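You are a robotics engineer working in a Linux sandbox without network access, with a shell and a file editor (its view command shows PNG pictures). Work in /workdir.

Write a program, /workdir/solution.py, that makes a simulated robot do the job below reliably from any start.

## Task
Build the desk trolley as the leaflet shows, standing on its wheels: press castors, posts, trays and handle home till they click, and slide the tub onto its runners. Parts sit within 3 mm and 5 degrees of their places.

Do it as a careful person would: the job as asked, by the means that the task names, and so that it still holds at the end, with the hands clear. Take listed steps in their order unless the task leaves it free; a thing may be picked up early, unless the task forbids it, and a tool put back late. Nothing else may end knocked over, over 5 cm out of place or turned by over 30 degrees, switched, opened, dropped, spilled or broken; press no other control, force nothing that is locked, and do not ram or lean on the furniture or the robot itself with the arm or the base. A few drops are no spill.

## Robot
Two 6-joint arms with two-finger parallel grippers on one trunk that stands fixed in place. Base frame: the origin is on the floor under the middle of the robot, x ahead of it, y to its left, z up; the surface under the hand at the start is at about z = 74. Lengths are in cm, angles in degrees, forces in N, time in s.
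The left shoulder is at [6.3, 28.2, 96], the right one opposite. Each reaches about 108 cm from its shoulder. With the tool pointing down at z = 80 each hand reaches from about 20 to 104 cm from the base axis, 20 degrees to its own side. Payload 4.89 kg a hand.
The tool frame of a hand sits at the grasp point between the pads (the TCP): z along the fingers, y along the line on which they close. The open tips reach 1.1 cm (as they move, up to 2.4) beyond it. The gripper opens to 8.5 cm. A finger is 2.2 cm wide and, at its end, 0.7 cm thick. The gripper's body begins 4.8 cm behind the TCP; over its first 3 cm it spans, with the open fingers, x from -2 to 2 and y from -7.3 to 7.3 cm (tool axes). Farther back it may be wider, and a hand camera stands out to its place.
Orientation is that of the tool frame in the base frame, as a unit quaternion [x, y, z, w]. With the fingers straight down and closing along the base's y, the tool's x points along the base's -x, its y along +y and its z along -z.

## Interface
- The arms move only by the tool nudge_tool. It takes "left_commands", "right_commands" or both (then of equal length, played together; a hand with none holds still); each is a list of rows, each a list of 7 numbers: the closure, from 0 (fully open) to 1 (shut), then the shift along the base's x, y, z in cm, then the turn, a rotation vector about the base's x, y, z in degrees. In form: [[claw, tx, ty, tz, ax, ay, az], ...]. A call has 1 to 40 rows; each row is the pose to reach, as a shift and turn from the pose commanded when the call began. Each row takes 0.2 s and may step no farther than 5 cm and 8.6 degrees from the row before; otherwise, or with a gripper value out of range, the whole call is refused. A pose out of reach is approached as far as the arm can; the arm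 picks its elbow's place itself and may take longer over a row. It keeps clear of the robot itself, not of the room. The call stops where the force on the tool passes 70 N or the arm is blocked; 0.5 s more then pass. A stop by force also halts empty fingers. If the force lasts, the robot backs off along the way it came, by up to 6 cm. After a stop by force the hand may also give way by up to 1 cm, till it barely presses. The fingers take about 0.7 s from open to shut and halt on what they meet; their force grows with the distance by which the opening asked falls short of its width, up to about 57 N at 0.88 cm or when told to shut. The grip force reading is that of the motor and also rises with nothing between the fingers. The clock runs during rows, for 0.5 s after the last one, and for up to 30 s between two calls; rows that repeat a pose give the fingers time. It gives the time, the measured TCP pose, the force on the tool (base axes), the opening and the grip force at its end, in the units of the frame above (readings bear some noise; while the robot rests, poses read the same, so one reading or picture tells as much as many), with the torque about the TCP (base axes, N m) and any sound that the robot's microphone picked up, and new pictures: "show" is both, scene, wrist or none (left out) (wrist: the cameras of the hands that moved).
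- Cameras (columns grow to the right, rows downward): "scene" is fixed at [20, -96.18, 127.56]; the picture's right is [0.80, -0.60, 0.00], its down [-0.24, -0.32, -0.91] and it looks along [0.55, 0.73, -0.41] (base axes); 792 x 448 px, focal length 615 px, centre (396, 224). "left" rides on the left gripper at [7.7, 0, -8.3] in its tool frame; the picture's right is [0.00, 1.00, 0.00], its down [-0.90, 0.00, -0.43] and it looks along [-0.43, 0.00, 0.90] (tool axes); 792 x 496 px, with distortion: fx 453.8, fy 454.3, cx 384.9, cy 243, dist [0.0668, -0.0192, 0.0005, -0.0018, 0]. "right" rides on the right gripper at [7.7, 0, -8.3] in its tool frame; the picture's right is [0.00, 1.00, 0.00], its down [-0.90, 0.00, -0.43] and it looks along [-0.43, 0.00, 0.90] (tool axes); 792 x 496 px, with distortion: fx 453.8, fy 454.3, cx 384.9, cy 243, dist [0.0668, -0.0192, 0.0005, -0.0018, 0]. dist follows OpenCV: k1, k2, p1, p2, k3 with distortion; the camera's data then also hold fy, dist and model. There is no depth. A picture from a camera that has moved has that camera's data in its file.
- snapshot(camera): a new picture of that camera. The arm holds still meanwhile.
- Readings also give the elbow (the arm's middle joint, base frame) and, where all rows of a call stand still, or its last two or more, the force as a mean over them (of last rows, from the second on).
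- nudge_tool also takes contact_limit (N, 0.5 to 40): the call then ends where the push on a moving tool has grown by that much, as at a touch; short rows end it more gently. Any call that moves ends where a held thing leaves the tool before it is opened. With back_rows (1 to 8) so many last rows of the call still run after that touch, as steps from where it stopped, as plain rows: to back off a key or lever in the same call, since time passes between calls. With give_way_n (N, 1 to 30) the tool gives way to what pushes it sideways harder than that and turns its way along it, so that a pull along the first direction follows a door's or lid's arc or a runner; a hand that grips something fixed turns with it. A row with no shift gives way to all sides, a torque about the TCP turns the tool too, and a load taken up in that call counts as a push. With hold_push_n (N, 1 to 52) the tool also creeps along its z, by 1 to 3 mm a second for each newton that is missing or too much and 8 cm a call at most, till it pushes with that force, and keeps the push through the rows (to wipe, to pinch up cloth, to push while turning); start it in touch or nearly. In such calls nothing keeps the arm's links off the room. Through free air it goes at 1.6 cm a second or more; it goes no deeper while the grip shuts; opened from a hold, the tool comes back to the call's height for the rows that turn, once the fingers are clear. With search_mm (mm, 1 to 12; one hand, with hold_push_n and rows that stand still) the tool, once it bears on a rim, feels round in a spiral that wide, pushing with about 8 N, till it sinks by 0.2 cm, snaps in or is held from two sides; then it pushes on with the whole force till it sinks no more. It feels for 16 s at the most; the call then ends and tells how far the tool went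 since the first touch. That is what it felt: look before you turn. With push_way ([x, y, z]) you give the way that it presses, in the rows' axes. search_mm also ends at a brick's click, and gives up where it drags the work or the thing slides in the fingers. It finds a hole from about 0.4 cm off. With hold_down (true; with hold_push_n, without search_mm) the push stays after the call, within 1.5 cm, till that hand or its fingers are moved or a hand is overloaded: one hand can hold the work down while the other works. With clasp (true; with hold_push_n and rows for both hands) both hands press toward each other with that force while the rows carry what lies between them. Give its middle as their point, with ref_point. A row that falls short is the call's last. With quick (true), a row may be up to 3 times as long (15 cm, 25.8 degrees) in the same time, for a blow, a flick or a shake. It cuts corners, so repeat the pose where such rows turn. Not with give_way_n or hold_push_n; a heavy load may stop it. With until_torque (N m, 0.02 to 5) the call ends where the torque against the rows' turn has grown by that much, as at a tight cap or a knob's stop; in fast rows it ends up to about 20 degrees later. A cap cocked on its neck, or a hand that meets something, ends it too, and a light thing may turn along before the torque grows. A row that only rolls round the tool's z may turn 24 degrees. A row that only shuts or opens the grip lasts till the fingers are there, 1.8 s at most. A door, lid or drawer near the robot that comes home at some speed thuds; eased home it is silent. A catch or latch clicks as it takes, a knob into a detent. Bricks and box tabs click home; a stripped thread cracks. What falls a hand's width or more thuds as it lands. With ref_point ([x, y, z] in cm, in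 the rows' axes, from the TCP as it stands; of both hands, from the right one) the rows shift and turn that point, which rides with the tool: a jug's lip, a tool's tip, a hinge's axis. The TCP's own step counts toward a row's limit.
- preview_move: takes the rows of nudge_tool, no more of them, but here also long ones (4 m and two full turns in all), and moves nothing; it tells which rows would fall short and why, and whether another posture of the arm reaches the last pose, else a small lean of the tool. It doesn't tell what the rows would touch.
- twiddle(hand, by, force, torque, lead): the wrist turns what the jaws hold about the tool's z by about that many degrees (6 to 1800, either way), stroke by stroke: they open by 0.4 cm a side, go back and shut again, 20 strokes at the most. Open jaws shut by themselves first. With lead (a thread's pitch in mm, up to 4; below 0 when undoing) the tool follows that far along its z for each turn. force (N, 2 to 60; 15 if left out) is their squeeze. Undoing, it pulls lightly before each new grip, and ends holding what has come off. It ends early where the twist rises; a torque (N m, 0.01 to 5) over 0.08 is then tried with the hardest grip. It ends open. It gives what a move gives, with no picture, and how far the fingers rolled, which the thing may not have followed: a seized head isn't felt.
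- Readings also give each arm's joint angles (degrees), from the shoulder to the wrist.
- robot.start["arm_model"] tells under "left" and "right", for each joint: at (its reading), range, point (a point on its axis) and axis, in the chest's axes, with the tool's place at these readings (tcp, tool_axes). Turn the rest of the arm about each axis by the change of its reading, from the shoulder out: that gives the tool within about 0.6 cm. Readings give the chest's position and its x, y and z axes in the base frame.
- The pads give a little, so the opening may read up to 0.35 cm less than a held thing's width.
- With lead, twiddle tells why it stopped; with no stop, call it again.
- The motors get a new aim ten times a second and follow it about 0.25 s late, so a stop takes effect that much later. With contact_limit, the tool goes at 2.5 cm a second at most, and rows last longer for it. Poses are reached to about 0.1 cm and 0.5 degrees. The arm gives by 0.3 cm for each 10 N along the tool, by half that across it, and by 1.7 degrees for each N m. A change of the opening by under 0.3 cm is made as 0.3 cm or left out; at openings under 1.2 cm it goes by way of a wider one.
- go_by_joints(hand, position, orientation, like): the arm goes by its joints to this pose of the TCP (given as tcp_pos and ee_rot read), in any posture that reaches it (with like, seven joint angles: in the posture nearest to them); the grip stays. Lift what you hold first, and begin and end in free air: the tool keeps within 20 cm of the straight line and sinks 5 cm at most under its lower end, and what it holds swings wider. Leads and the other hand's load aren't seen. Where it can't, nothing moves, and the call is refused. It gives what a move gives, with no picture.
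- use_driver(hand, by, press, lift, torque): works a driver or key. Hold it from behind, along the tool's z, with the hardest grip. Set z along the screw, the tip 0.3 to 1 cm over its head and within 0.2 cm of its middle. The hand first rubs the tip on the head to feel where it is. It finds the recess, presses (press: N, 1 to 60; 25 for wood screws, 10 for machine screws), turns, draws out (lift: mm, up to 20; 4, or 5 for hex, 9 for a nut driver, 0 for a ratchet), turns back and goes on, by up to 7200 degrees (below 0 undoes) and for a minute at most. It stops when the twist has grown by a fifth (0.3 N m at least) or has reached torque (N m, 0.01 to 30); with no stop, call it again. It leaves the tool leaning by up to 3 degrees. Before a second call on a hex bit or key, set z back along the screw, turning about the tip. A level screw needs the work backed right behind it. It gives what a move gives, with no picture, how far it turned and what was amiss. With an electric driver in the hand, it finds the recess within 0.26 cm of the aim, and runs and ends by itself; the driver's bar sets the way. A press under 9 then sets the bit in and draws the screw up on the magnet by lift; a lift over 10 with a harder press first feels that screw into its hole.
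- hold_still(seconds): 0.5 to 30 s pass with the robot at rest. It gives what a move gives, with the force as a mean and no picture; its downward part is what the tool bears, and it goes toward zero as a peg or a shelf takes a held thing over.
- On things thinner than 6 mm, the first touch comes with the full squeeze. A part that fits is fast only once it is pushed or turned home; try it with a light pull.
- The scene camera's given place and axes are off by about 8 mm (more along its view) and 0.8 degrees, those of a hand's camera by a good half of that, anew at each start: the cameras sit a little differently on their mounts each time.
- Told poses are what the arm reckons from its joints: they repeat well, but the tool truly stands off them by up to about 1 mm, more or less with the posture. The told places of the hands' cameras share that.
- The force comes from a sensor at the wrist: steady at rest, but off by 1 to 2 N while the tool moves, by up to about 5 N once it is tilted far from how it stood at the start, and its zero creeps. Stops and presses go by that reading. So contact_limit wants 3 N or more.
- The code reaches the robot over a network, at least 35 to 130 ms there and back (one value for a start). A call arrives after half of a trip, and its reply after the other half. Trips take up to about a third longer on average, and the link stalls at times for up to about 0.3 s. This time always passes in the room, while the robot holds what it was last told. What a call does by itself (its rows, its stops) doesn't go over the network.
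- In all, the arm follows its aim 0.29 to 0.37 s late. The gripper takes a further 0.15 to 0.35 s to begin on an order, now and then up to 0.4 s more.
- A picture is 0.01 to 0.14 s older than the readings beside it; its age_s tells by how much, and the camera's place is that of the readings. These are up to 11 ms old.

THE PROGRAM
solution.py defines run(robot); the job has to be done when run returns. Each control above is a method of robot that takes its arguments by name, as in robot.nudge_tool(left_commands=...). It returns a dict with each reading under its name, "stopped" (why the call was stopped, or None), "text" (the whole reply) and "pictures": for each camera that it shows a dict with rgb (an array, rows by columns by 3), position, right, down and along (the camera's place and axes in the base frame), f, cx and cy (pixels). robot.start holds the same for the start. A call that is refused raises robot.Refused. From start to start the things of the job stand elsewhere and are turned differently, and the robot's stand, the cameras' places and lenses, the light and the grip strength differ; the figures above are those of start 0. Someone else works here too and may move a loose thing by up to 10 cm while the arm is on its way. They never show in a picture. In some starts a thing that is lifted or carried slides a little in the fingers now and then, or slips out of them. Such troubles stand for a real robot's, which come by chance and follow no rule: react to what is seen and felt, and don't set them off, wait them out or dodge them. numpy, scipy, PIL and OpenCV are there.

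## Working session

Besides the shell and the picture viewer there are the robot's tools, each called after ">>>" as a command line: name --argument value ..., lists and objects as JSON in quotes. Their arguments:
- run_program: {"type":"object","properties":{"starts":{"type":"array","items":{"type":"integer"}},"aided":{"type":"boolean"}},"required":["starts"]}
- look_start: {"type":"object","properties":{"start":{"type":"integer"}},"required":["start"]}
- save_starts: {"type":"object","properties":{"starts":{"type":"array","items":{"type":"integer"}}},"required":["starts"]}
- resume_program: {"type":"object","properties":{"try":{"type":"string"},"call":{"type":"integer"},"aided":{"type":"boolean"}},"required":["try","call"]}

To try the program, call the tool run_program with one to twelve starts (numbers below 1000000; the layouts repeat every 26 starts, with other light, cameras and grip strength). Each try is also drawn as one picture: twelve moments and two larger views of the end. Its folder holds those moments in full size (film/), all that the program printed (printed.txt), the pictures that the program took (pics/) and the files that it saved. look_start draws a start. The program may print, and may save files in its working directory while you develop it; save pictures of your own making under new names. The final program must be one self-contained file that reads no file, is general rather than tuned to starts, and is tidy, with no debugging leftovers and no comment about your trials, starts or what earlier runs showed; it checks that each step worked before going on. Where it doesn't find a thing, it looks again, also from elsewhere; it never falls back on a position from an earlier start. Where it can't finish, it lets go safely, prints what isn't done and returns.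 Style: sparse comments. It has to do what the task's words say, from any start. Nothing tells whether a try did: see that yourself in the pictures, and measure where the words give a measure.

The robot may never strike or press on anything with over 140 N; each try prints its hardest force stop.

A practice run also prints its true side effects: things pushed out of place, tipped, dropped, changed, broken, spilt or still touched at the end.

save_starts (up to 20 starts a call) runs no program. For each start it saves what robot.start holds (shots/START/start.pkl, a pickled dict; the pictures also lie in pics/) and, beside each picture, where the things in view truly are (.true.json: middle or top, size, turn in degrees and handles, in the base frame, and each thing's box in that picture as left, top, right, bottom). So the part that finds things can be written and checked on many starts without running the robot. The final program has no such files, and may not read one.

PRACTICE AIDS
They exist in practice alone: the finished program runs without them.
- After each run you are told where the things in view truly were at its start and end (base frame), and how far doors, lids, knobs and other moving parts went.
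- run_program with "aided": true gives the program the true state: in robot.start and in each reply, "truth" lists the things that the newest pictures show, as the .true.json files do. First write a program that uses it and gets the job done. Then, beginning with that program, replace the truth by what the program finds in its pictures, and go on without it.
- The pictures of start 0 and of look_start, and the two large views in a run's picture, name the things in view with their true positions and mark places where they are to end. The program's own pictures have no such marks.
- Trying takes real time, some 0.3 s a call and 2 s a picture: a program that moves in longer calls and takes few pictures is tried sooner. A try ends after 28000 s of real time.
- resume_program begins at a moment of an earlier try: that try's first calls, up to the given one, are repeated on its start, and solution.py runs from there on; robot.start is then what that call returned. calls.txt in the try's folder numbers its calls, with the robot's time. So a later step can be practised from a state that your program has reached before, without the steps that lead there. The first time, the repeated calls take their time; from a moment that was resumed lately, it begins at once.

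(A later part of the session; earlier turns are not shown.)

```bash
cd /workdir; ls runs | tail -5; cat runs/075_start367/printed.txt | tail; wc -l runs/075_start367/log.txt; grep -E '!!|travel|SHORT|TEXT|thud|leaning_posts|bear_on|snap|click' runs/075_start367/log.txt | cut -c1-220 | head -70
```

```text
072_start372
072_start373
073_start367
074_start367
075_start367
there is no free way for the arm
36 runs/075_start367/log.txt
[897 p3 2s]    leaning_posts -> [ 0. -0. -0.] [-0.18  0.17  0.02] [-0.    0.01  0.01] [0.07 0.05 0.02] 1 base(78.64 -5.88 79.10 y-89.0 t0.1) pics [0, 1, 2] scores [0.8, 0.82, 0.66, 0.79, 0.81]
[911 p6 3s]    travel right (63.61 -13.55 104.93 y-153.8 t125.6) -> (73.34 -14.99 109.42 y91.1 t179.9) [ 3.   -0.16] other (72.11 -3.21 92.73 y91.1 t170.0)
[911 p6 3s] !! approach there is no free way for the arm pics [5] scores [0.2]
[950 p21 7s]    leaning_posts -> [-0.02  0.    0.04] [-0.33  0.11  0.1 ] [-0.02 -0.02  0.04] [0.07 0.02 0.04] 1 base(78.73 -5.90 79.15 y-88.8 t0.2) pics [18, 19, 20] scores [0.8, 0.73, 0.67, 0.74, 0.8]
[972 p25 8s]    bear_on -> (73.34 -14.89 102.78 y90.6 t179.9) [-1.  -0.8  8.1]
[977 p25 8s]    bear_on -> (73.29 -15.17 102.66 y90.8 t179.7) [-2.  -1.2 22.7]
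[990 p28 9s]    leaning_posts -> [0.04 0.01 0.  ] [-0.03 -0.03  0.03] [ 0.01 -0.    0.03] [0.07 0.04 0.02] 0 base(78.74 -5.88 79.10 y-88.9 t0.1) pics [25, 26, 27] scores [0.79, 0.77, 0.75, 0.78, 0.79]
[1042 p35 13s]    heard: snap
```

View /workdir/runs/075_start367/film.png

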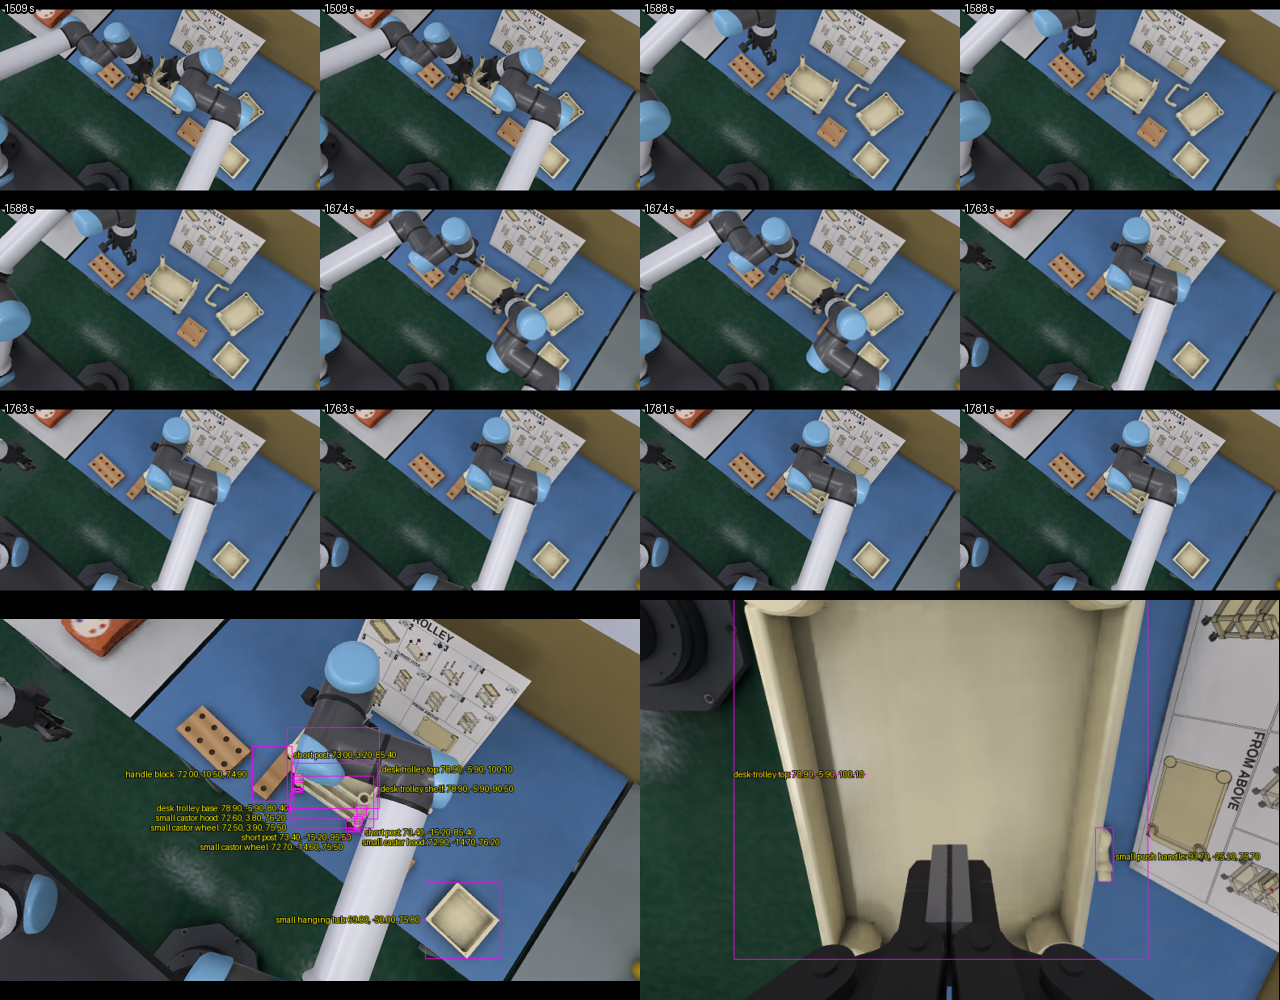

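```bash
cd /workdir; cut -c1-260 runs/075_start367/log.txt; cat src/j_job.py
```

```text
[889 p0 1s] == step 15 wall 0
[889 p0 1s] mount_tray top 2
[897 p3 2s]    leaning_posts -> [ 0. -0. -0.] [-0.18  0.17  0.02] [-0.    0.01  0.01] [0.07 0.05 0.02] 1 base(78.64 -5.88 79.10 y-89.0 t0.1) pics [0, 1, 2] scores [0.8, 0.82, 0.66, 0.79, 0.81]
[897 p3 2s] steady left  
[906 p4 3s]    approach -> left base(78.68 -5.92 79.10 y-88.8 t0.1) G(w0.6 o3.0 c0.33) tool (72.11 -3.20 92.75 y91.1 t170.0) pics [3] scores [0.74]
[909 p5 3s]    close -> 0.65
[910 p6 3s]    steady -> base(78.67 -5.88 79.10 y-88.9 t0.1) pics [5] scores [0.2]
[911 p6 3s]    travel right (63.61 -13.55 104.93 y-153.8 t125.6) -> (73.34 -14.99 109.42 y91.1 t179.9) [ 3.   -0.16] other (72.11 -3.21 92.73 y91.1 t170.0)
[911 p6 3s] !! approach there is no free way for the arm pics [5] scores [0.2]
[911 p6 3s] recover
[943 p18 6s]    take_stock -> base(78.73 -5.90 79.14 y-89.0 t0.1) top(92.04 -41.03 75.11 y-16.9 t0.0) tub(69.78 -49.93 74.10 y83.6 t0.1) handle(93.65 -27.88 76.52 y87.8 t132.9) 3 0
[943 p18 6s] mount_tray top 2
[950 p21 7s]    leaning_posts -> [-0.02  0.    0.04] [-0.33  0.11  0.1 ] [-0.02 -0.02  0.04] [0.07 0.02 0.04] 1 base(78.73 -5.90 79.15 y-88.8 t0.2) pics [18, 19, 20] scores [0.8, 0.73, 0.67, 0.74, 0.8]
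[950 p21 7s] steady left  
[959 p22 8s]    approach -> left base(78.76 -5.90 79.06 y-88.9 t0.0) G(w0.6 o3.0 c1.16) tool (78.29 4.10 92.61 y-178.9 t170.1) pics [21] scores [0.78]
[962 p23 8s]    close -> 0.65
[963 p24 8s]    steady -> base(78.73 -5.88 79.16 y-88.8 t0.2) pics [23] scores [0.78]
[969 p25 8s]    approach -> right base(78.72 -5.88 79.13 y-89.0 t0.2) G(w0.0 o0.0 c0.00) tool (73.36 -14.86 103.51 y90.6 t179.8) pics [24] scores [0.73]
[972 p25 8s]    bear_on -> (73.34 -14.89 102.78 y90.6 t179.9) [-1.  -0.8  8.1]
[977 p25 8s]    bear_on -> (73.29 -15.17 102.66 y90.8 t179.7) [-2.  -1.2 22.7]
[977 p25 8s]    relax (73.29 -15.17 102.66 y90.8 t179.7) [-2.  -1.2 22.7] False
[990 p28 9s]    leaning_posts -> [0.04 0.01 0.  ] [-0.03 -0.03  0.03] [ 0.01 -0.    0.03] [0.07 0.04 0.02] 0 base(78.74 -5.88 79.10 y-88.9 t0.1) pics [25, 26, 27] scores [0.79, 0.77, 0.75, 0.78, 0.79]
[990 p28 9s]    inspect -> top(92.04 -41.03 75.11 y-16.9 t0.0) pics [25, 26, 27] scores [0.79, 0.77, 0.75, 0.78, 0.79]
[998 p29 10s]    approach -> right top(92.07 -40.99 75.17 y-16.9 t0.1) G(w0.6 o3.0 c0.29) tool (90.44 -47.20 78.62 y163.1 t174.9) pics [28] scores [0.79]
[1000 p29 10s]    close -> 0.65
[1012 p32 12s]    measure -> top(78.86 -5.80 102.66 y-88.0 t0.2) base(78.76 -5.88 79.17 y-88.8 t0.1) hold [-0.16  6.52  3.42]  pics [29, 30, 31] scores [0.8, 0.79]
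[1016 p32 12s]    dip [ 0.05 -0.01  0.66] [-0.2 -0.3 -0.3]
[1017 p32 12s]    insert -> [ 0.06 -0.    0.2 ] [ 0.3 -0.2  0.3] tool (72.33 -6.14 103.00 y91.1 t175.3)
[1017 p32 12s]    relax (72.33 -6.14 103.00 y91.1 t175.3) [ 0.3 -0.2  0.3] False
[1025 p34 13s]    lay_in -> (0.00 0.02 0.11 y-0.2 t0.2) pics [32, 33] scores [0.57, 0.77]
[1025 p34 13s] poke top(78.86 -5.83 99.48 y-88.9 t0.2) [0.   0.   0.55]
[1034 p35 13s]    approach -> right top(78.88 -5.87 99.49 y-89.0 t0.2) G(w0.0 o0.0 c0.00) tool (78.82 -5.86 103.08 y90.6 t179.7) pics [34] scores [0.86]
[1042 p35 13s]    heard: snap
[1042 p35 13s]    relax (78.87 -5.85 102.10 y90.6 t179.2) [-1.2 -0.3 31.3] True
[1044 p35 13s] == step 16 wall 197
[1044 p35 13s] end
# ---------------------------------------------------------------- the job

HARDEST = 52
DEPTH = 1.1
TOP = pose(None, 2 * TIER * Z)
HANDLE_SEAT = shifted(TOP, (CORNERS[0, 0], 0, RIM))
TUB_HOME = shifted(TOP, -(TUB_HANGS + TUB_RIM) * Z)
BAR_GRASPS = bar_grasps((0, 15, -15, 30, -30, 45, -45), (0, 20, -20, 35, -35), (0, 1.5, -1.5), (1.0, 1.7))
END_GRASPS = wall_grasps((WALL / 2 - WALL_X, 0, 2 * TIER + 1.4), X)


def holding_grasps(side):
    """For the hand that steadies the trolley: by a long wall of its top, by its end or by its handle."""
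    walls = [grasp for x in (0, 2.5, -2.5, 5, -5)
             for grasp in wall_grasps((x, side[1] * (WALL_Y - WALL / 2), 2 * TIER + 1.4), Y, abs(x) / 25)]
    bar = [Grasp(HANDLE_SEAT @ grasp.T, grasp.width, grasp.opening, grasp.cost + 0.6) for grasp in BAR_GRASPS]
    return walls + END_GRASPS + bar


def grasps_away_from(seat):
    """By the walls of the tray that has this seat at a corner."""
    return [Grasp(shifted(grasp.T, (seat[2, 3] - RIM) * Z), WALL, grasp.opening, grasp.cost)
            for grasp in GRASPS["shelf"] if math.dist(grasp.T[:2, 3], seat[:2, 3]) > 12]


def both_ways(seat):
    return [(0.0, seat @ flat(0, 0, 0, yaw)) for yaw in (0, 180)]


class Builder(Handler):
    """Puts the trolley together. A seat is a part's pose in the trolley's axes, once it is home."""

    def __init__(self, robot):
        super().__init__(robot)
        self.without_posts = self.trolley.shape
        self.tub, self.tub_off = None, 0.0
        self.unloaded = np.zeros(3)

    def goals(self, seats):
        return [(cost, self.trolley.T @ seat) for cost, seat in seats]

    def fetch(self, name, seats, grasps=None, avoid=()):
        """Takes up a loose part so that it can go into one of the seats; gives the arm and that seat."""
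        if not self.parts(name):
            raise Trouble(f"no {name} is in view")
        plan_for = lambda thing, *skip: self.choose(thing, grasps or GRASPS[name], self.goals(seats), None, avoid, skip)
        effort = lambda thing: (plan_for(thing) or Plan(100 - bool(self.any_grasp(thing)))).cost
        strays = [thing for thing in self.parts(name) if name == "post" and not racked(thing) and not self.whim]
        thing = min(strays or self.parts(name),
                    key=lambda thing: effort(thing) + math.dist(thing.middle, self.trolley.middle) / 40)
        for _ in range(6):
            self.inspect(thing)
            plan = plan_for(thing)
            if plan:
                self.pick(plan.arm, thing, plan.grasp)
                if plan.grasp.swings:
                    plan.arm.hold, plan.arm.swing = inv(plan.hold), -19.0
                return plan.arm, seats[plan.goal][1]
            plan = self.any_grasp(thing)
            if not plan:
                self.make_room(thing)
                continue
            self.pick(plan.arm, thing, plan.grasp)
            if name == "handle":
                if not self.choose(thing, grasps, self.goals(seats), [self.other(plan.arm)], held=True):
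                    plan = self.hand_over(plan.arm, GRASPS[name])
                plan = self.hand_over(plan.arm, grasps, self.goals(seats))
                return plan.arm, seats[plan.goal][1]
            self.put_aside(plan.arm, serves=lambda T: getattr(plan_for(new_part(name, T), thing), "cost", np.inf) < 4)
        raise Trouble(f"the {name} can't be gripped as it has to be")

    def any_grasp(self, thing, skip=(), extra=()):
        """A grasp with which the thing can also be put down again."""
        apron = Thing("apron", Shape().box((-8, -99, -1), (0, 99, 0), 0), pose(None, (self.table.edge, 0, TABLE)))
        return self.choose(thing, GRASPS[thing.name], extra=[apron, *extra], skip=skip)

    def make_room(self, thing):
        """Moves the thing, or a neighbour that keeps the fingers from it."""
        if thing.name == "post" and abs(thing.T[2, 2]) < 0.18 and self.coax(thing):
            return
        gap = lambda other, T: room_for(other, [T], [thing], 9)[0]
        near = [other for other in self.parts() + [self.trolley] * (not self.upright) if other is not thing]
        near = sorted(near, key=lambda other: gap(other, other.T))[:3]
        zone = Thing("zone", Shape().box(thing.bounds[0] - 1.5, thing.bounds[1] + 1.5), thing.T)
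        for skip in [[other] for other in near] + [near[:2], near]:
            freed = lambda *moved: getattr(self.any_grasp(thing, skip, moved), "cost", np.inf) < 3
            for other in skip if freed() else ():
                if other is self.trolley:
                    return self.drag(self.way_off(thing))
                if self.any_grasp(other):
                    return self.clear_away(other, zone, lambda T: freed(new_part(other.name, T)))
        now = gap(self.trolley, self.trolley.T)
        farther = lambda T: gap(self.trolley, T) > now + 2.5
        if not (self.upright and thing.middle[2] < TABLE + 4 and self.move_trolley(farther)):
            raise Trouble(f"the {thing.name} can't be gripped where it lies")

    def coax(self, post):
        """Slides or rolls a lying post toward where it can be gripped; tells whether it found a way."""
        along = unit(post.T[:3, 2] * (1, 1, 0))
        rolls, slides = ([(far, k * way) for far in fars for k in (1, -1)]
                         for fars, way in (((1.5, 3), np.cross(Z, along)), ((2, 4, 6, 9), along)))
        for far, way in rolls + slides:
            path = straight(post.T, shifted(post.T, far * way), 0.5)
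            moved = new_part("post", path[-1])
            free = room_for(post, [shifted(T, 0.3 * Z) for T in path[1:]], self.things[1:]).min() > -0.25
            if free and moved.middle[0] > self.table.edge + 3 and self.any_grasp(moved, [post]):
                rolling = abs(way @ along) < 0.5
                stroke = straight(post.T, shifted(post.T, 1.8 * way), 0.3) if rolling else path
                if self.rub(post, rubs(post, way), stroke):
                    post.T = shifted(post.T, -0.9 * way * rolling)
                    return True
        return False

    def clear_away(self, part, zone, serves=None):
        self.inspect(part)
        plan = self.any_grasp(part)
        if not plan:
            raise Trouble(f"the {part.name} is in the way")
        self.pick(plan.arm, part, plan.grasp)
        self.put_aside(plan.arm, [zone], serves)

    def tool_for(self, arm, seat):
        return self.trolley.T @ seat @ inv(arm.hold)

    def bring(self, arm, seat, offset, spots=(0.3 * Z,)):
        """Holds the load off its seat by offset, with the load and the trolley measured there."""
        self.travel(arm, shifted(self.tool_for(arm, seat), offset + 1.2 * unit(offset)))
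        for _ in range(3):
            before = self.tool_for(arm, seat)
            self.measure(arm, (self.trolley.T @ seat)[:3, 3] + spots, 1 if arm.load.name in ("castor", "post") else 2)
            far, bent = apart(before, self.tool_for(arm, seat))
            if far > 2.5 or bent > 12:
                self.travel(arm, shifted(self.tool_for(arm, seat), offset + 1.2 * unit(offset)))
            elif not self.settle(arm, shifted(self.tool_for(arm, seat), offset), 5):
                break
            elif far < 0.5 and bent < 3:
                return
        raise Trouble(f"the {arm.load.name} didn't come to its place")

    def insert(self, arm, seat):
        """Lowers the load into its seat as far as it goes freely; gives the tool's pose for when it is home."""
        for _ in range(4):
            self.bring(arm, seat, (DEPTH + 1.0) * Z)
            self.make_way(arm, [shifted(self.tool_for(arm, seat), -2 * Z)])
            self.unloaded, self.snapped = arm.force, False
            if (self.thread if arm.grasp.swings else self.probe)(arm, seat):
                return self.tool_for(arm, seat)
            self.shift(arm, 1.5 * Z)
            wedged = (arm.force - self.unloaded)[2] < -1.4
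            if wedged:
                self.slide(arm, shifted(self.tool_for(arm, seat), 0.15 * Z), 0.3, 12)
                return self.tool_for(arm, seat)
        raise Trouble(f"the {arm.load.name} doesn't go into its place")

    def thread(self, arm, seat):
        """Sets the tip of a hanging castor in its hole, then brings the stem upright."""
        goal, home = self.tool_for(arm, seat), self.trolley.T @ seat
        tip = apply(home @ about_axle(arm.swing), -STEM * Z) - apply(home, -STEM * Z)
        self.settle(arm, shifted(goal, (DEPTH + 0.4) * Z - tip))
        for by in ((DEPTH - 0.2) * Z - tip, (DEPTH - 0.4) * Z, 0.15 * Z):
            if not self.slide(arm, shifted(goal, by), 0.3, 5):
                break
        return arm.T[2, 3] - goal[2, 3] < 0.5

    def probe(self, arm, seat):
        """Dips the load into its seat; where it meets the rim, again a little aside. Wide parts get less push."""
        goal, first = self.tool_for(arm, seat), self.random.uniform(0, 360)
        low, step = (0.3, 0.14) if arm.load.name == "post" else (0.65, 0.09)
        for aside in [0 * X] + [turn(Z, first + 60 * k) @ (step * X) for k in range(6)]:
            over, dipped = (shifted(goal, aside + height * Z) for height in (DEPTH + 0.45, low))
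            up = shifted(arm.aim, max(over[2, 3] - arm.aim[2, 3], 0) * Z)
            self.follow(arm, [up, up, over, over, *straight(over, dipped, 0.2), dipped], contact_limit=20)
            if arm.T[2, 3] - goal[2, 3] < 0.9:
                if arm.load.name == "post":
                    return True
                self.slide(arm, shifted(goal, aside + 0.15 * Z), 0.2, 8)
                if arm.T[2, 3] - goal[2, 3] < 0.36:
                    return True
        return False

    def press(self, arm, floor, way=-Z):
        """Pushes on step by step till a click is heard, but not below floor; tells whether it was."""
        for _ in range(14):
            if self.snapped or (arm.force - self.unloaded)[2] > HARDEST or arm.T[2, 3] < floor:
                break
            self.shift(arm, 0.35 * way)
        self.relax(arm)
        return self.snapped

    def bear_on(self, arm, force):
        for _ in range(8):
            push = (arm.force - self.unloaded)[2]
            if push < force:
                self.shift(arm, -0.25 * Z if push > 2 else -0.4 * Z)

    def point_at(self, thing, point, holds=None):
        """Brings the shut fingertips over a point of a part; with holds, the other hand steadies the trolley."""
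        plan = self.choose(thing, touches(point, 0.0))
        if not plan:
            raise Trouble(f"the {thing.name} can't be reached to press it")
        arm, place = plan.arm, inv(self.trolley.T) @ thing.T
        if holds:
            avoid = [part for by in (0, 6) for part in arm.things(backed(thing.T @ plan.grasp.T, by), 0.0)]
            with contextlib.suppress(Trouble):
                self.steady(self.other(arm), holds, avoid)
            thing.T = self.trolley.T @ place
        self.approach(arm, thing, plan.grasp, [0.2, 0.2, 0.05, 0.1, 0.1, 1])
        self.unloaded, self.snapped = arm.force, False
        return arm

    def hands_off(self, arm):
        self.shift(arm, 6 * Z)
        if self.other(arm).grasp:
            self.let_go(self.other(arm))

    def poke(self, thing, point, holds=None):
        """Presses a seated part home with the fingertips."""
        arm = self.point_at(thing, point, holds)
        done = self.press(arm, arm.T[2, 3] - 1.6)
        self.hands_off(arm)
        if not done:
            raise Trouble(f"the {thing.name} didn't click home")

    def attach(self, thing, seat):
        shape = Shape().add(self.trolley.shape, np.zeros(3))
        if thing.name == "castor":
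            shape.add(SWIVEL, seat[:3, 3] - SWIVEL.rods[0][1])
            self.wheel_seats.append(seat)
< truncated lines 265-378 >
...f.approach(arm, self.trolley, plan.grasp, STANDING)
        self.trolley.T = before = seen()
        self.close(arm, self.trolley, plan.grasp)
        self.trolley.T = seen() @ inv(before) @ (measured if apart(measured, before)[0] < 0.6 else before)

    def mount_handle(self):
        seats = [(0.0, HANDLE_SEAT)]
        handle, seat = self.seated("handle", seats) or self.lay_in("handle", seats, BAR_GRASPS)
        outward = self.trolley.T[:3, 0]
        arm = self.left if outward[1] > 0 else self.right
        for inward in (0.4, 0.25, 0.55):
            plan = self.choose(handle, bar_grasps((0, 15), (10, 0, -10, 25), (0,), (1.0,)), arms=[arm])
            if not plan:
                break
            if not self.other(arm).grasp:
                self.steady(self.other(arm), END_GRASPS, arm.things(handle.T @ plan.grasp.T, 3.4))
            self.seize(arm, handle, plan.grasp, [0.3, 0.3, 0.1, 2, 2, 1])
            self.unloaded, self.snapped = arm.force, False
            start = arm.aim
            done = self.press(arm, arm.T[2, 3] - 1.0, -Z - inward * outward)
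            self.slide(arm, start)
            self.let_go(arm)
            if done:
                self.let_go(self.other(arm))
                return self.attach(handle, seat)
        raise Trouble("the handle didn't click home")

    def enter(self, arm, seat, out):
        """Slides the tub's flange into the runners, one corner ahead for more play; tells whether they bear it."""
        goal, axes = self.tool_for(arm, seat), self.trolley.T[:3, :3]
        square = shifted(goal, 7.2 * axes @ out)
        skew = swung(square, turn(Z, -5 * out[1]), apply(self.trolley.T, 6.6 * X + 6.2 * out))
        stops = [shifted(T, axes @ (x * X - depth * out)) for T, x, depth in
                 ((skew, -0.25, -1.1), (skew, -0.25, 0.55), (skew, 0.2, 0.55), (square, 0.2, 0.6), (square, 0, 1.2))]
        self.settle(arm, stops[0], 5)
        if not (all(self.slide(arm, T, 0.25, 4) for T in stops[1:]) and self.slide(arm, goal, 0.8, 8)):
            return False
        self.pause()
        self.unloaded = arm.force
        for _ in range(5):
            self.shift(arm, -0.2 * Z)
            self.pause()
            if (arm.force - self.unloaded)[2] > 1.2:
                return self.slide(arm, shifted(goal, -0.3 * Z))
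        self.slide(arm, goal)
        return False

    def hang_tub(self):
        """Slides the tub onto its runners as far as the fingers can hold it."""
        out = Y * -np.sign(self.trolley.T[0, 1])
        away = lambda by: by * self.trolley.T[:3, :3] @ out
        plan = self.choose(self.trolley, holding_grasps(-out), arms=[self.left])
        avoid = [Thing(thing.name, thing.shape, shifted(thing.T, away(by) - 3 * Y)) for by in (0, -10)
                 for thing in (self.left.things(self.trolley.T @ plan.grasp.T, 3.0) if plan else ())]
        arm, seat = self.fetch("tub", both_ways(shifted(TUB_HOME, 5.2 * out + 0.25 * Z)), avoid=avoid)
        tub, holder = arm.load, self.other(arm)
        grip = arm.T[:3, 3] + 1.2 * arm.T[:3, 2]
        arm.hold = inv(arm.T) @ swung(tub.T, turn(np.cross(Z, tub.middle - grip), TUB_SAG), grip)
        mouth = [x * self.trolley.T[:3, 0] + away(2) + z * Z for x in (-9, 9) for z in (-5, 5)]
        for _ in range(4):
            self.bring(arm, seat, away(9.0), mouth)
            before = self.seen_hold(arm)
            self.steady(holder, holding_grasps(-out), arm.things(self.tool_for(arm, seat), 3.0) + arm.things())
            arm.hold = self.seen_hold(arm) @ inv(before) @ arm.hold
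            if self.enter(arm, seat, out):
                break
            self.shift(arm, away(9.5 - (arm.T - self.tool_for(arm, seat))[:3, 3] @ away(1)), 1.0)
            self.let_go(holder)
        else:
            raise Trouble("the tub doesn't go onto its runners")
        arm.grasp = Grasp(arm.grasp.T, WALL, 1.8)
        self.let_go(arm)
        self.tub, self.tub_off = tub, 5.2 * out[1]
        tub.name, self.wanted["tub"] = "hanging tub", 0

    def locate_tub(self, arm):
        """Finds how far the tub hangs from the middle of its runners."""
        tub, views = self.tub, []
        tub.T = self.trolley.T @ shifted(TUB_HOME, self.tub_off * Y)
        front = -5.9 * np.sign(tub.T[0, 1])
        P, ahead = apply(tub.T, [(x, front, z) for x in (-5.9, 5.9) for z in (0.5, 3.3)]), apply(tub.T, 6 * front * Y)
        for _ in range(2):
            views.append(self.watch(arm, P, tub, [ahead] + [view.eye for view in views], (64, 75, 84), (24, 30, 36)))
        self.trolley.T = refit(views, self.trolley.fit(STANDING), [tub.body]).T
        tub.T = self.trolley.T @ shifted(TUB_HOME, self.tub_off * Y)
        sliding = Fit(tub_shape(0.1), tub.T, [0.03, 0.5, 0.03, 0.1, 0.1, 0.2], axes=tub.T[:3, :3])
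        fits = register(views, [sliding, self.trolley.fit(STANDING)], pinned=0)
        if min(fit.score for fit in fits) < TRUSTED:
            raise Trouble("the tub doesn't hang on its runners")
        tub.T, self.trolley.T = (fit.T for fit in fits)
        self.tub_off = (inv(self.trolley.T) @ tub.T)[1, 3]

    def push_tub(self):
        """Pushes the tub to the middle of its runners with the fingertips, while the other hand holds the trolley."""
        free = [arm for arm in self.arms if not arm.grasp]
        arm = min(free, key=lambda arm: math.dist(arm.T[:3, 3], self.tub.middle))
        for _ in range(5):
            self.locate_tub(arm)
            if abs(self.tub_off) < 0.26:
                self.tub = None
                return
            way = -np.sign(self.tub_off) * Y
            along = self.trolley.T[:3, :3] @ way
            for tool in nudges(way):
                end = self.trolley.T @ shifted(TUB_HOME, -0.05 * way) @ tool
                start = shifted(end, -(abs(self.tub_off) + 2.5) * along)
                if self.clearance(arm, straight(start, end, 1.0), self.around(arm, [self.tub]), 4.5).min() > 0.2:
                    break
            else:
                raise Trouble("the tub can't be reached to push it")
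            if not self.other(arm).grasp:
                self.steady(self.other(arm), holding_grasps(way), arm.things(start, 4.5) + arm.things(end, 4.5))
            self.spread(arm, 4.5)
            self.travel(arm, start)
            self.settle(arm, start)
            self.slide(arm, end, 0.4, 8)
            self.pause()
            self.tub_off = -way[1] * min((end - arm.T)[:3, 3] @ along + 0.05, abs(self.tub_off))
            self.tub.T = self.trolley.T @ shifted(TUB_HOME, self.tub_off * Y)
            self.shift(arm, -4 * along, 2.0)
        raise Trouble("the tub is not in the middle of its runners")

    def sites(self, depths):
        """Places for the trolley to stand on, so far from the table's edge; the first depth is the best."""
        y = self.trolley.T[1, 3]
        sites = [(abs(dx - depths[0]) / 5 + abs(dy) / 20 + abs(yaw) / 25,
                  flat(self.table.edge + dx, y + dy, TABLE + WHEELS_HIGH, end + yaw))
                 for dx in depths for dy in (0, -3, 3, -6, 6, -10, 10)
                 for yaw in (0, 10, -10, 20, -20) for end in (90, -90)]
        room = room_for(self.trolley, [T for _, T in sites], self.things[1:], 4)
        return [(cost + (4 - gap) / 3, T) for (cost, T), gap in zip(sites, room) if gap > 0.8]

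    def way_off(self, thing):
        """A short free way for the base that takes it off the thing."""
        start, others, ways = self.trolley.T, self.things[1:], []
        least = min(room_for(self.trolley, [start], others)[0], 0.5) - 0.05
        for far, way in itertools.product((2, 3.5, 5, 7), range(0, 360, 15)):
            path = straight(start, shifted(start, turn(Z, way) @ (far * X)), 1.0)
            if path[-1][0, 3] > self.table.edge + 10 and room_for(self.trolley, path, others, 1).min() > least:
                gaps = [room_for(self.trolley, path[-1:], things, 4)[0] for things in ([thing], self.parts())]
                ways.append((gaps[0] + gaps[1] / 2 - far / 10, path))
        if not ways:
            raise Trouble("the base is hemmed in")
        return max(ways, key=lambda way: way[0])[1]

    def way_to_edge(self, things):
        """The freest way for the base to where a long side overhangs the table's edge."""
        start, ways = self.trolley.T, []
        square = turn(Z, -wrap(heading(start[:3, 0]) - 90, 180)) @ start[:3, :3]
        for dy, first in itertools.product((0, 1, -1, 2, -2, 4, -4, 6, -6, 9, -9), (0, 0.5, 1)):
            end = pose(square, (self.table.edge + WALL_Y - 3.5, start[1, 3] + dy, start[2, 3]))
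            via = pose(square, start[:3, 3] + first * dy * Y)
            path = [T for a, b in ((start, via), (via, end)) for T in straight(a, b, 1.0)]
            ways.append((min(room_for(self.trolley, path[1:], things).min(), 1.5) - abs(dy) / 40, path))
        return max(ways, key=lambda way: way[0])

    def rub(self, thing, grasps, path):
        """Draws a thing along the path under the fingertips; gives the arm, if one can reach it."""
        plan = self.choose(thing, grasps, [(0.0, path[-1])])
        if not plan:
            return None
        arm = plan.arm
        self.approach(arm, thing, plan.grasp, STANDING)
        self.unloaded = arm.force
        self.bear_on(arm, 7)
        hold = inv(thing.T) @ arm.aim
        self.follow(arm, [shifted(T, (thing.T - T)[2, 3] * Z) @ hold for T in path + path[-1:]])
        thing.T = arm.aim @ inv(hold)
        self.shift(arm, 2 * Z)
        self.slide(arm, backed(arm.aim, 5))
        return arm

    def drag(self, path):
        """Moves the upturned base."""
        arm = self.rub(self.trolley, touches(np.zeros(3), 6.0, Z), path)
        if not arm:
            raise Trouble("the base can't be reached to move it")
        self.locate_trolley(arm)

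    def drag_to_edge(self):
        """Clears the base's way, and what the trolley is going to stand in front of, and drags it."""
        path = self.way_to_edge(self.holders + self.parts("shelf", "top", "tub"))[1]
        y = path[-1][1, 3]
        lane = Thing("lane", Shape().box((0, -13, 0), (60, 13, 9)), pose(None, (self.table.edge, y, TABLE)))
        for part in self.parts():
            if room_for(self.trolley, path, [part]).min() < 0.8 or lane.distance(part.middle[None])[0] < 0:
                self.clear_away(part, lane)
        self.drag(self.way_to_edge(self.things[1:])[1])

    def carry_base(self, grasps, sites):
        plan = sites and self.choose(self.trolley, grasps, sites)
        if plan:
            self.pick(plan.arm, self.trolley, plan.grasp)
            inland = shifted(plan.arm.aim, (9, 0, 5))
            if not self.upright and self.route(plan.arm, inland, self.around(plan.arm))[0]:
                self.travel(plan.arm, inland)
            self.set_down(plan.arm, sites[plan.goal][1])
            self.locate_trolley(plan.arm)
        return plan

    def move_trolley(self, serves=None):
        """Lifts the trolley by its highest tray to a good site, or to the best one that serves."""
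        sites = [(cost, T) for cost, T in self.sites((19, 17, 21, 15.5, 23) if serves else (19, 17, 21))
                 if apart(T, self.trolley.T)[1] < 100 and (not serves or serves(T))]
        grasps = [Grasp(self.deck @ grasp.T, WALL, grasp.opening, grasp.cost) for grasp in GRASPS["shelf"]]
        return self.carry_base(grasps, sites)

    def mind_trolley(self):
        """Brings the trolley back if it stands too near the table's edge, too far from it, or askew."""
        depth, askew = self.trolley.T[0, 3] - self.table.edge, wrap(heading(self.trolley.T[:3, 0]) - 90, 180)
        if self.upright and not (15 < depth < 24 and abs(askew) < 30):
            self.move_trolley()

    def turn_over(self):
        """Stands the base on its wheels, well back from the table's edge."""
        for _ in range(4):
            if not self.upright and not self.carry_base(GRASPS["base"], self.sites((13, 12, 11))):
                self.drag_to_edge()
        if not self.upright:
            raise Trouble("the base can't be turned over")
        self.mind_trolley()

    def recover(self):
        """Frees the hands, and looks at everything afresh."""
        for arm in self.arms:
            if arm.grasp and not arm.load:
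                self.let_go(arm)
        for arm in self.arms:
            if arm.load:
                views, corners = [], apply(self.trolley.T, CORNERS)
                with contextlib.suppress(Trouble):
                    for _ in range(3):
                        views.append(self.watch(self.other(arm), corners, self.trolley, [view.eye for view in views],
                                                (20, 35, 50), (42, 48)))
                    self.find_trolley(views)
                self.put_aside(arm)
        if self.calibrated:
            self.take_stock(self.sweep())
            if not any(room_for(part, [part.T], [self.trolley])[0] < 0 for part in self.parts("hanging tub", *KIT)):
                self.mind_trolley()

    def persist(self, step, *args):
        for tries in range(7):
            self.whim = max(tries - 1, 0)
            try:
                if tries:
                    self.recover()
                return step(*args)
            except Trouble as trouble:
                print(trouble)
        raise Trouble("giving up")

    def far_first(self):
        return sorted(CORNERS, key=lambda corner: -math.dist(apply(self.trolley.T, corner), self.left.shoulder))

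    def build(self):
        self.persist(self.calibrate)
        for corner in self.far_first():
            self.persist(self.mount_castor, corner)
        self.persist(self.turn_over)
        for tier, tray in enumerate(("shelf", "top")):
            for corner in self.far_first():
                self.persist(self.mount_post, corner, tier)
            self.persist(self.mount_tray, tray, tier + 1)
        self.persist(self.mount_handle)
        self.persist(self.hang_tub)
        self.persist(self.push_tub)

    def withdraw(self):
        """Lets go of everything, and takes the hands away."""
        for arm in sorted(self.arms, key=lambda arm: arm.load is None):
            try:
                if arm.load:
                    self.put_aside(arm)
            except Trouble:
                self.slide(arm, shifted(arm.aim, (TABLE - arm.load.corners()[:, 2].min()) * Z), 0.5, 5)
            if arm.grasp:
                self.let_go(arm)
        for arm in self.arms:
            with contextlib.suppress(Trouble):
                self.park(arm)

    def undone(self):
        parts = [f"{count} x {name}" for name, count in self.wanted.items() if count]
        return parts + ["pushing the tub in"] * bool(self.tub)


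def run(robot):
    builder = Builder(robot)
    try:
        builder.build()
    except Trouble:
        print("Not done:", ", ".join(builder.undone()))
    else:
        print("The trolley is built.")
    with contextlib.suppress(Trouble):
        builder.withdraw()
```

```bash
cd /workdir; sed -n 205,322p src/j_job.py; cat src/f_robot.py
```

```text
                self.steady(self.other(arm), holds, avoid)
            thing.T = self.trolley.T @ place
        self.approach(arm, thing, plan.grasp, [0.2, 0.2, 0.05, 0.1, 0.1, 1])
        self.unloaded, self.snapped = arm.force, False
        return arm

    def hands_off(self, arm):
        self.shift(arm, 6 * Z)
        if self.other(arm).grasp:
            self.let_go(self.other(arm))

    def poke(self, thing, point, holds=None):
        """Presses a seated part home with the fingertips."""
        arm = self.point_at(thing, point, holds)
        done = self.press(arm, arm.T[2, 3] - 1.6)
        self.hands_off(arm)
        if not done:
            raise Trouble(f"the {thing.name} didn't click home")

    def attach(self, thing, seat):
        shape = Shape().add(self.trolley.shape, np.zeros(3))
        if thing.name == "castor":
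            shape.add(SWIVEL, seat[:3, 3] - SWIVEL.rods[0][1])
            self.wheel_seats.append(seat)
        else:
            shape.add(thing.shape, seat[:3, 3])
        if thing.name == "top":
            self.trolley.T = self.trolley.T @ pose(seat[:3, :3])
        if thing.name != "post":
            self.without_posts = shape
        self.trolley.reshape(shape)
        self.things.remove(thing)
        self.wanted[thing.name] -= 1

    def seated(self, name, seats):
        """The part that lies loose in one of the seats, and that seat."""
        marks = {"handle": CORNERS[:2] * Y, "post": [0 * Z, 4 * Z]}.get(name, CORNERS)
        play = 1.15 if name in ("handle", "post") else 0.8
        for thing, (_, seat) in itertools.product(self.parts(name), seats):
            if np.linalg.norm(apply(thing.T, marks) - apply(self.trolley.T @ seat, marks), axis=1).max() < play:
                return thing, seat

    def lay_in(self, name, seats, grasps=None):
        """Lays a part into one of the seats, and looks whether it lies there."""
        arm, seat = self.fetch(name, seats, grasps)
        thing = arm.load
        self.insert(arm, seat)
        self.relax(arm)
        self.let_go(arm)
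        P = apply(thing.T, thing.core[::1 + len(thing.core) // 12])
        views = [self.watch(self.other(arm), P, thing)]
        views.append(self.watch(arm, P, thing, [views[0].eye]))
        self.trolley.T = self.levelled(self.trolley.T)
        fits = register(views, [thing.fit([0.3, 0.3, 0.3, 4, 4, 2]), self.trolley.fit(STANDING)])
        thing.T, self.trolley.T = (fit.T for fit in fits)
        if min(fit.score for fit in fits) < TRUSTED or not self.seated(name, seats):
            raise Trouble(f"the {name} doesn't lie in its seat")
        return thing, seat

    def mount_castor(self, corner):
        outward = heading(np.sign(corner))
        seats = [(abs(by) / 60, flat(*corner[:2], -STUB, outward + by) @ UPSIDE_DOWN) for by in range(-165, 181, 15)]
        arm, seat = self.fetch("castor", seats)
        for _ in range(3):
            goal = self.insert(arm, seat)
            if self.press(arm, goal[2, 3] - 0.35):
                castor = arm.load
                self.let_go(arm)
                return self.attach(castor, seat)
            self.shift(arm, 3 * Z)
        raise Trouble("the castor didn't click home")

    def mount_post(self, corner, tier):
        """A trolley that has rolled may have a wheel turned inward, and tips under the push unless it is held."""
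        seats = [(0.0, flat(*corner[:2], tier * TIER + RIM, spin)) for spin in range(0, 360, 15)]
        post, seat = self.seated("post", seats) or (None, None)
        done = False
        if not post:
            arm, seat = self.fetch("post", seats, POST_GRASPS)
            post, goal = arm.load, self.insert(arm, seat)
            done = self.press(arm, np.inf if self.rolled else goal[2, 3] - 0.5)
            self.let_go(arm)
            post.T = self.trolley.T @ seat
        if not done:
            self.poke(post, POST * Z, grasps_away_from(seat))
        self.attach(post, seat)

    def leaning_posts(self):
        """The seats of the open posts whose tops stand off their places, each with how far."""
        seats = [self.deck @ pose(None, corner + RIM * Z) for corner in CORNERS]
        P = np.vstack([apply(self.trolley.T @ seat, [0 * Z, POST * Z]) for seat in seats])
        arm, views = self.nearer(self.trolley), []
        for _ in range(3):
            views.append(self.watch(arm, P, self.trolley, [view.eye for view in views], (52, 64, 75), (29, 34)))
        self.find_trolley(views)
        below = Fit(self.without_posts, self.trolley.T, STANDING)
        posts = [Fit(SHAPES["post"], self.trolley.T @ seat, [0.03, 0.03, 0.05, 2, 2, 0.01]) for seat in seats]
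        adjust(views, [below, *posts], ((8, False),) + CLOSE + FINE, loosened(views[1:]))
        leans = [apply(inv(below.T @ seat) @ post.T, POST * Z) * (1, 1, 0) for seat, post in zip(seats, posts)]
        return [(seat, lean) for seat, lean, post in zip(seats, leans, posts)
                if post.score > TRUSTED and np.linalg.norm(lean) > 0.14]

    def right_posts(self):
        """Posts have play in their sockets: draws the leaning ones upright, so that a tray fits over all four."""
        for _ in range(3):
            leaning = self.leaning_posts()
            if not leaning:
                break
            for seat, lean in leaning:
                arm = self.point_at(self.trolley, apply(seat, POST * Z + lean), grasps_away_from(seat))
                self.bear_on(arm, 5)
                self.shift(arm, -self.trolley.T[:3, :3] @ lean)
                self.bear_on(arm, 20)
                self.relax(arm)
                self.hands_off(arm)

    def mount_tray(self, name, tier):
        seats = both_ways(pose(None, tier * TIER * Z))
# ---------------------------------------------------------------- moving

OPEN = 8.5
TRUNK = 22.8, 30
KNUCKLES = np.array([(0, 5.7, -8.5, 1.2), (0, -5.7, -8.5, 1.2), (0, 0, -12.8, 4.0), (0, 0, -9, 4.0),
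                     (8, 0, -9.8, -2.2)])
FOREARM_END = 7.9
LINK_RADII = np.array([8.9, 5.7, 6.7, 5.7, 5.4])
LINK, ALONG = portions(np.array([5, 1, 7, 3, 3]))
ALONG = ALONG + 0.5 / np.bincount(LINK)[LINK, None]
LINK_BALLS = np.eye(6)[LINK] * (1 - ALONG) + np.eye(6)[LINK + 1] * ALONG


def backed(T, by):
    return shifted(T, -by * T[:3, 2])


def off_trunk(corners):
    return np.maximum(corners[:, -1, 0] - TRUNK[0], np.abs(corners[:, -1, 1]) - TRUNK[1])


def carried(points, poses):
    return points[:, :3] @ poses[:, :3, :3].transpose(0, 2, 1) + poses[:, None, :3, 3]


def off_itself(poses, corners):
    """How far the wrist keeps from the trunk, and the hand from its own forearm."""
    fold = np.linalg.norm(carried(KNUCKLES, poses) - corners[:, None, 3], axis=2) - KNUCKLES[:, 3] - FOREARM_END
    return np.minimum(fold.min(1), off_trunk(corners))


def nearest(P, r, things, care):
    """For each set of balls, its least distance from the things, up to care."""
    lo, hi = (P - r[:, None]).min(1), (P + r[:, None]).max(1)
    least = np.full(len(P), float(care))
    for thing in things:
        corners = thing.corners()
        near = ((lo < corners.max(0) + care) & (hi > corners.min(0) - care)).all(1)
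        if near.any():
            least[near] = np.minimum(least[near], (thing.distance(P[near], r + care) - r).min(1))
    return least


def room_for(thing, poses, things, care=3.0):
    others = [other for other in things if other is not thing]
    return nearest(carried(thing.balls, np.asarray(poses)), thing.balls[:, 3], others, care)


class Arm:
    def __init__(self, name):
        self.name, self.side = name, 1 if name == "left" else -1
        self.camera = Camera()
        self.claw, self.aim, self.short = 0.0, None, False
        self.grasp = self.load = self.hold = self.lay = None
        self.held_width = self.swing = 0.0

    def read(self, reply):
        get = lambda key: reply[self.name + "_" + key]
        self.T = pose(Rotation.from_quat(get("ee_rot")).as_matrix(), get("tcp_pos") + self.camera.offset)
        self.force, self.width = np.array(get("ft_force")), float(get("grip_width"))
        if self.load:
            self.load.T = self.T @ self.hold

    @property
    def gap(self):
        return round(max(self.width, 0.0), 1)

    @property
    def shoulder(self):
        return SHOULDER * (1, -self.side, 1)

    @property
    def rest(self):
        return pose(leaning(-10 * self.side, 10), (46, 46 * self.side, 104))

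    def bearing(self, point):
        return heading(point - self.shoulder)

    def reaches(self, poses):
        return leeway(joints(self.side, poses)) >= 0

    def strain(self, poses):
        """A cost that grows toward the arm's limits, and is infinite at them."""
        q = joints(self.side, poses)
        spare = np.minimum(leeway(q), 6 * off_itself(np.asarray(poses), skeleton(self.side, q)[1]))
        return np.where(spare > 2, np.maximum(1 - spare / 15, 0) ** 2, np.inf)

    def things(self, T=None, width=None):
        """The hand and the links as things in the other arm's way."""
        T = self.T if T is None else T
        points = skeleton(self.side, joints(self.side, [T]))[1][0]
        links = Shape()
        for a, b, r in zip(points, points[1:], LINK_RADII):
            links.rod(a - 0.85 * r * unit(b - a), b + 0.85 * r * unit(b - a), r)
        return [Thing("hand", hand_shape(self.gap if width is None else width), T), Thing("links", links, np.eye(4))]


class Mover:
    """The two arms among the things on the table."""

    def __init__(self, robot):
        self.robot = robot
        self.left, self.right = self.arms = [Arm(name) for name in HANDS]
        self.things = []
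        self.snapped = False
        self.random = np.random.default_rng(1)
        self.read(robot.start)
        for arm in self.arms:
            arm.aim = arm.T

    def other(self, arm):
        return self.right if arm is self.left else self.left

    def read(self, reply):
        for arm in self.arms:
            arm.read(reply)
        self.snapped |= any(line.startswith("heard") and ("snap" in line or "click" in line)
                            for line in reply["text"].split("\n"))
        for arm in self.arms:
            if arm.load and arm.width < 0.6 * arm.held_width:
                name, arm.load = arm.load.name, None
                raise Trouble(f"the {name} slipped out of the fingers")

    def pause(self):
        self.read(self.robot.hold_still(seconds=0.5))

    def look(self, arm):
        picture = self.robot.snapshot(camera=arm.name)["pictures"][arm.name]
        screens = [(hand_shape(arm.gap, False), arm.T)] + [thing.body for thing in self.other(arm).things()]
        return View(picture, arm.camera, screens)

    def follow(self, arm, poses, **options):
        """Runs through the poses; gives the reason if it was stopped."""
        poses = list(poses)
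        while poses:
            rows = []
            for T in poses[:40]:
                row = np.hstack([arm.claw, T[:3, 3] - arm.aim[:3, 3], turn_vector(T[:3, :3] @ arm.aim[:3, :3].T)])
                if rows and (np.linalg.norm(row[4:] - rows[-1][4:]) > 8.4 or np.linalg.norm(row[4:]) > 150):
                    break
                rows.append(row)
            try:
                reply = self.robot.nudge_tool(**{arm.name + "_commands": np.array(rows).tolist()}, **options)
            except self.robot.Refused as refusal:
                raise Trouble(f"a move was refused: {refusal}")
            aim, poses = poses[len(rows) - 1], poses[len(rows):]
            arm.read(reply)
            arm.short = "out of reach" in reply["text"] and max(apart(arm.T, aim)) > 0.8
            stopped = reply["stopped"] or arm.short and "out of reach"
            arm.aim = arm.T if stopped else aim
            self.read(reply)
            if stopped:
                return stopped

    def slide(self, arm, T, step=3.0, touch=None):
        """Straight to T. With touch, only till the push has grown by so much; tells whether it got there."""
        options = {"contact_limit": touch} if touch else {}
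        for _ in range(3):
            stopped = self.follow(arm, [*course(arm.side, arm.aim, T, step), T], **options)
            if not stopped or "left the tool" not in stopped:
                break
        return not stopped

    def shift(self, arm, by, step=3.0, touch=None):
        return self.slide(arm, shifted(arm.aim, by), step, touch)

    def settle(self, arm, goal, touch=None):
        """In free air: to goal as the joints read it. Tells whether the hand is there."""
        for _ in range(3):
            far, bent = apart(arm.T, goal)
            arm.aim = arm.T
            if far < 0.04 and bent < 0.2:
                return True
            if not self.slide(arm, goal, 1.5, touch if far > 0.3 else None):
                return False
        far, bent = apart(arm.T, goal)
        return far < 0.2 and bent < 1.0

    def relax(self, arm):
        """Takes the push off without moving."""
        self.slide(arm, arm.T)

    def spread(self, arm, width):
        claw = float(np.clip(1 - width / OPEN, 0, 1))
        if claw != arm.claw:
            arm.claw = claw
            for _ in range(4):
                before = arm.width
                if "force" in (self.follow(arm, [arm.aim] * 3) or ""):
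                    raise Trouble("the fingers met something")
                if abs(arm.width - before) < 0.05 or abs(arm.width - width) < 0.15:
                    break

    def around(self, arm, skip=()):
        """The things in an arm's way; skip may name the other arm too."""
        other = self.other(arm)
        return [thing for thing in self.things if thing not in skip] + ([] if other in skip else other.things())

    def clearance(self, arm, poses, things=None, width=None, care=3.0, anyway=False):
        """For each pose, how near the arm comes to the things; -99 if out of reach. With no width: as it is now."""
        poses, things = np.asarray(poses), self.around(arm) if things is None else things
        q = joints(arm.side, poses)
        corners = skeleton(arm.side, q)[1]
        good = (leeway(q) >= 0) & (off_itself(poses, corners) > 0) | anyway
        result = np.full(len(poses), -99.0)
        balls = filling(hand_shape(arm.gap if width is None else width), 0.3)
        if arm.load and width is None:
            balls = np.vstack([balls, np.column_stack([apply(arm.hold, arm.load.balls[:, :3]), arm.load.balls[:, 3]])])
        if good.any():
            P = np.concatenate([carried(balls, poses[good]), LINK_BALLS @ corners[good]], 1)
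            r = np.concatenate([balls[:, 3], LINK_RADII[LINK]])
            result[good] = nearest(P, r, [thing for thing in things if thing is not arm.load], care)
        return result

    def drawn_in(self, arm, T):
        """The pose moved toward the shoulder till it is in reach."""
        toward = unit((arm.shoulder - T[:3, 3]) * (1, 1, 0))
        poses = [shifted(T, toward * d) for d in range(0, 40, 2)]
        return poses[int(np.argmax(arm.reaches(poses)))]

    def routes(self, arm, A, B):
        """Plain and low ways first, unless the robot has just cut one short."""
        raised = lambda T, z: self.drawn_in(arm, shifted(T, (z - T[2, 3]) * Z))
        if not arm.short:
            yield [B]
            for high in max(A[2, 3], B[2, 3]) + np.array([0, 4, 8, 13, 19, 26, 34]):
                up, over = raised(A, high), raised(B, high)
                for low in np.arange(A[2, 3], min(high - 2, A[2, 3] + 13), 4) if arm.load else ():
                    yield [raised(A, low), over, B]
                yield [up, over, B]
                if arm.load and apart(A, B)[1] > 45:
                    yield [up, pose(B[:3, :3], up[:3, 3]), over, B]
        middle = course(arm.side, A, B, 4.0)
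        back = [shifted(backed(T, 5), 5 * Z) for T in (A, B)]
        aside = lambda T, far: shifted(T, far * self.random.uniform((-1, -0.4, -0.2), (0.4, 1, 1)) * (1, arm.side, 1))
        for k in range(60):
            via = aside(middle[self.random.integers(len(middle))], 28)
            yield [back[0], via, back[1], B] if k % 2 else [via, B]
        for k in range(120):
            yield [aside(A, 25), *[aside(arm.rest, 12)] * (k % 2), aside(B, 20), B]

    def route(self, arm, goal, things):
        """Stops on a way to goal that keeps well off the things, and the poses along it."""
        start = arm.aim
        trunk_room = lambda poses: off_trunk(skeleton(arm.side, joints(arm.side, poses))[1]) / 2
        ends = self.clearance(arm, [start, goal], things, anyway=np.array([True, False]))
        trunk_ends = trunk_room([start, goal])
        cramped = self.clearance(arm, [start], [])[0] < 0
        best = -np.inf, None, None
        for stops in self.routes(arm, start, goal) if ends[1] >= 0 else ():
            stops = [b for a, b in zip([start] + stops, stops) if max(apart(a, b)) > 0.01 or b is goal]
            path = np.concatenate([course(arm.side, a, b, 2.0) for a, b in zip([start] + stops, stops)])
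            q = joints(arm.side, [start, *path])
            if np.abs(np.diff(q, axis=0)).max() > 25 or leeway(q).min() < min(leeway(q)[0], 0) - 0.5:
                continue
            if arm.load and path[:, 0, 3].min() < min(start[0, 3], goal[0, 3], self.table.edge + 8) - 1:
                continue
            near = np.array([np.linalg.norm(path[:, :3, 3] - T[:3, 3], axis=1) for T in (start, goal)])
            wanted = lambda ends: (np.clip(ends, -1, 2)[:, None] - 0.25 + 0.12 * near).min(0).clip(None, 2.0)
            room = self.clearance(arm, path, things, anyway=np.arange(len(path)) < 3 * cramped)
            spare = np.minimum(room - wanted(ends), trunk_room(path) - wanted(trunk_ends)).min()
            if spare > best[0] and room.min() > np.clip(ends[0] - 0.1, -3, 0.3):
                best = spare, stops, path
            if best[0] >= 0:
                break
        return best[1:]

    def make_way(self, arm, poses):
        """Parks the other arm if it is idle and near any of the poses."""
        other = self.other(arm)
        if not other.grasp and self.clearance(arm, poses, other.things(), care=4, anyway=True).min() < 3:
            self.park(other)

    def travel(self, arm, goal, first=True):
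        """To goal through free air; with first, an idle other arm has to make way."""
        other = self.other(arm)
        if first and not other.grasp:
            path = self.route(arm, goal, self.around(arm, [other]))[1]
            if path is not None:
                self.make_way(arm, path)
        for _ in range(6):
            stops = self.route(arm, goal, self.around(arm))[0]
            if stops and all(self.slide(arm, T, 3.0 if arm.load else 4.5) for T in stops):
                break
            if stops and not arm.short:
                raise Trouble("the arm met something on its way")
            if first and not other.grasp:
                self.park(other)
        else:
            raise Trouble("there is no free way for the arm")
        if apart(arm.T, goal)[0] > 0.2 or apart(arm.T, goal)[1] > 0.7:
            self.pause()
        arm.aim = arm.T

    def park(self, arm):
        for up in (0, 8, 16):
            T = shifted(arm.rest, up * Z)
            if self.clearance(arm, [T])[0] > 2:
                return self.travel(arm, T, False) if apart(arm.T, T)[0] > 1 else None
```

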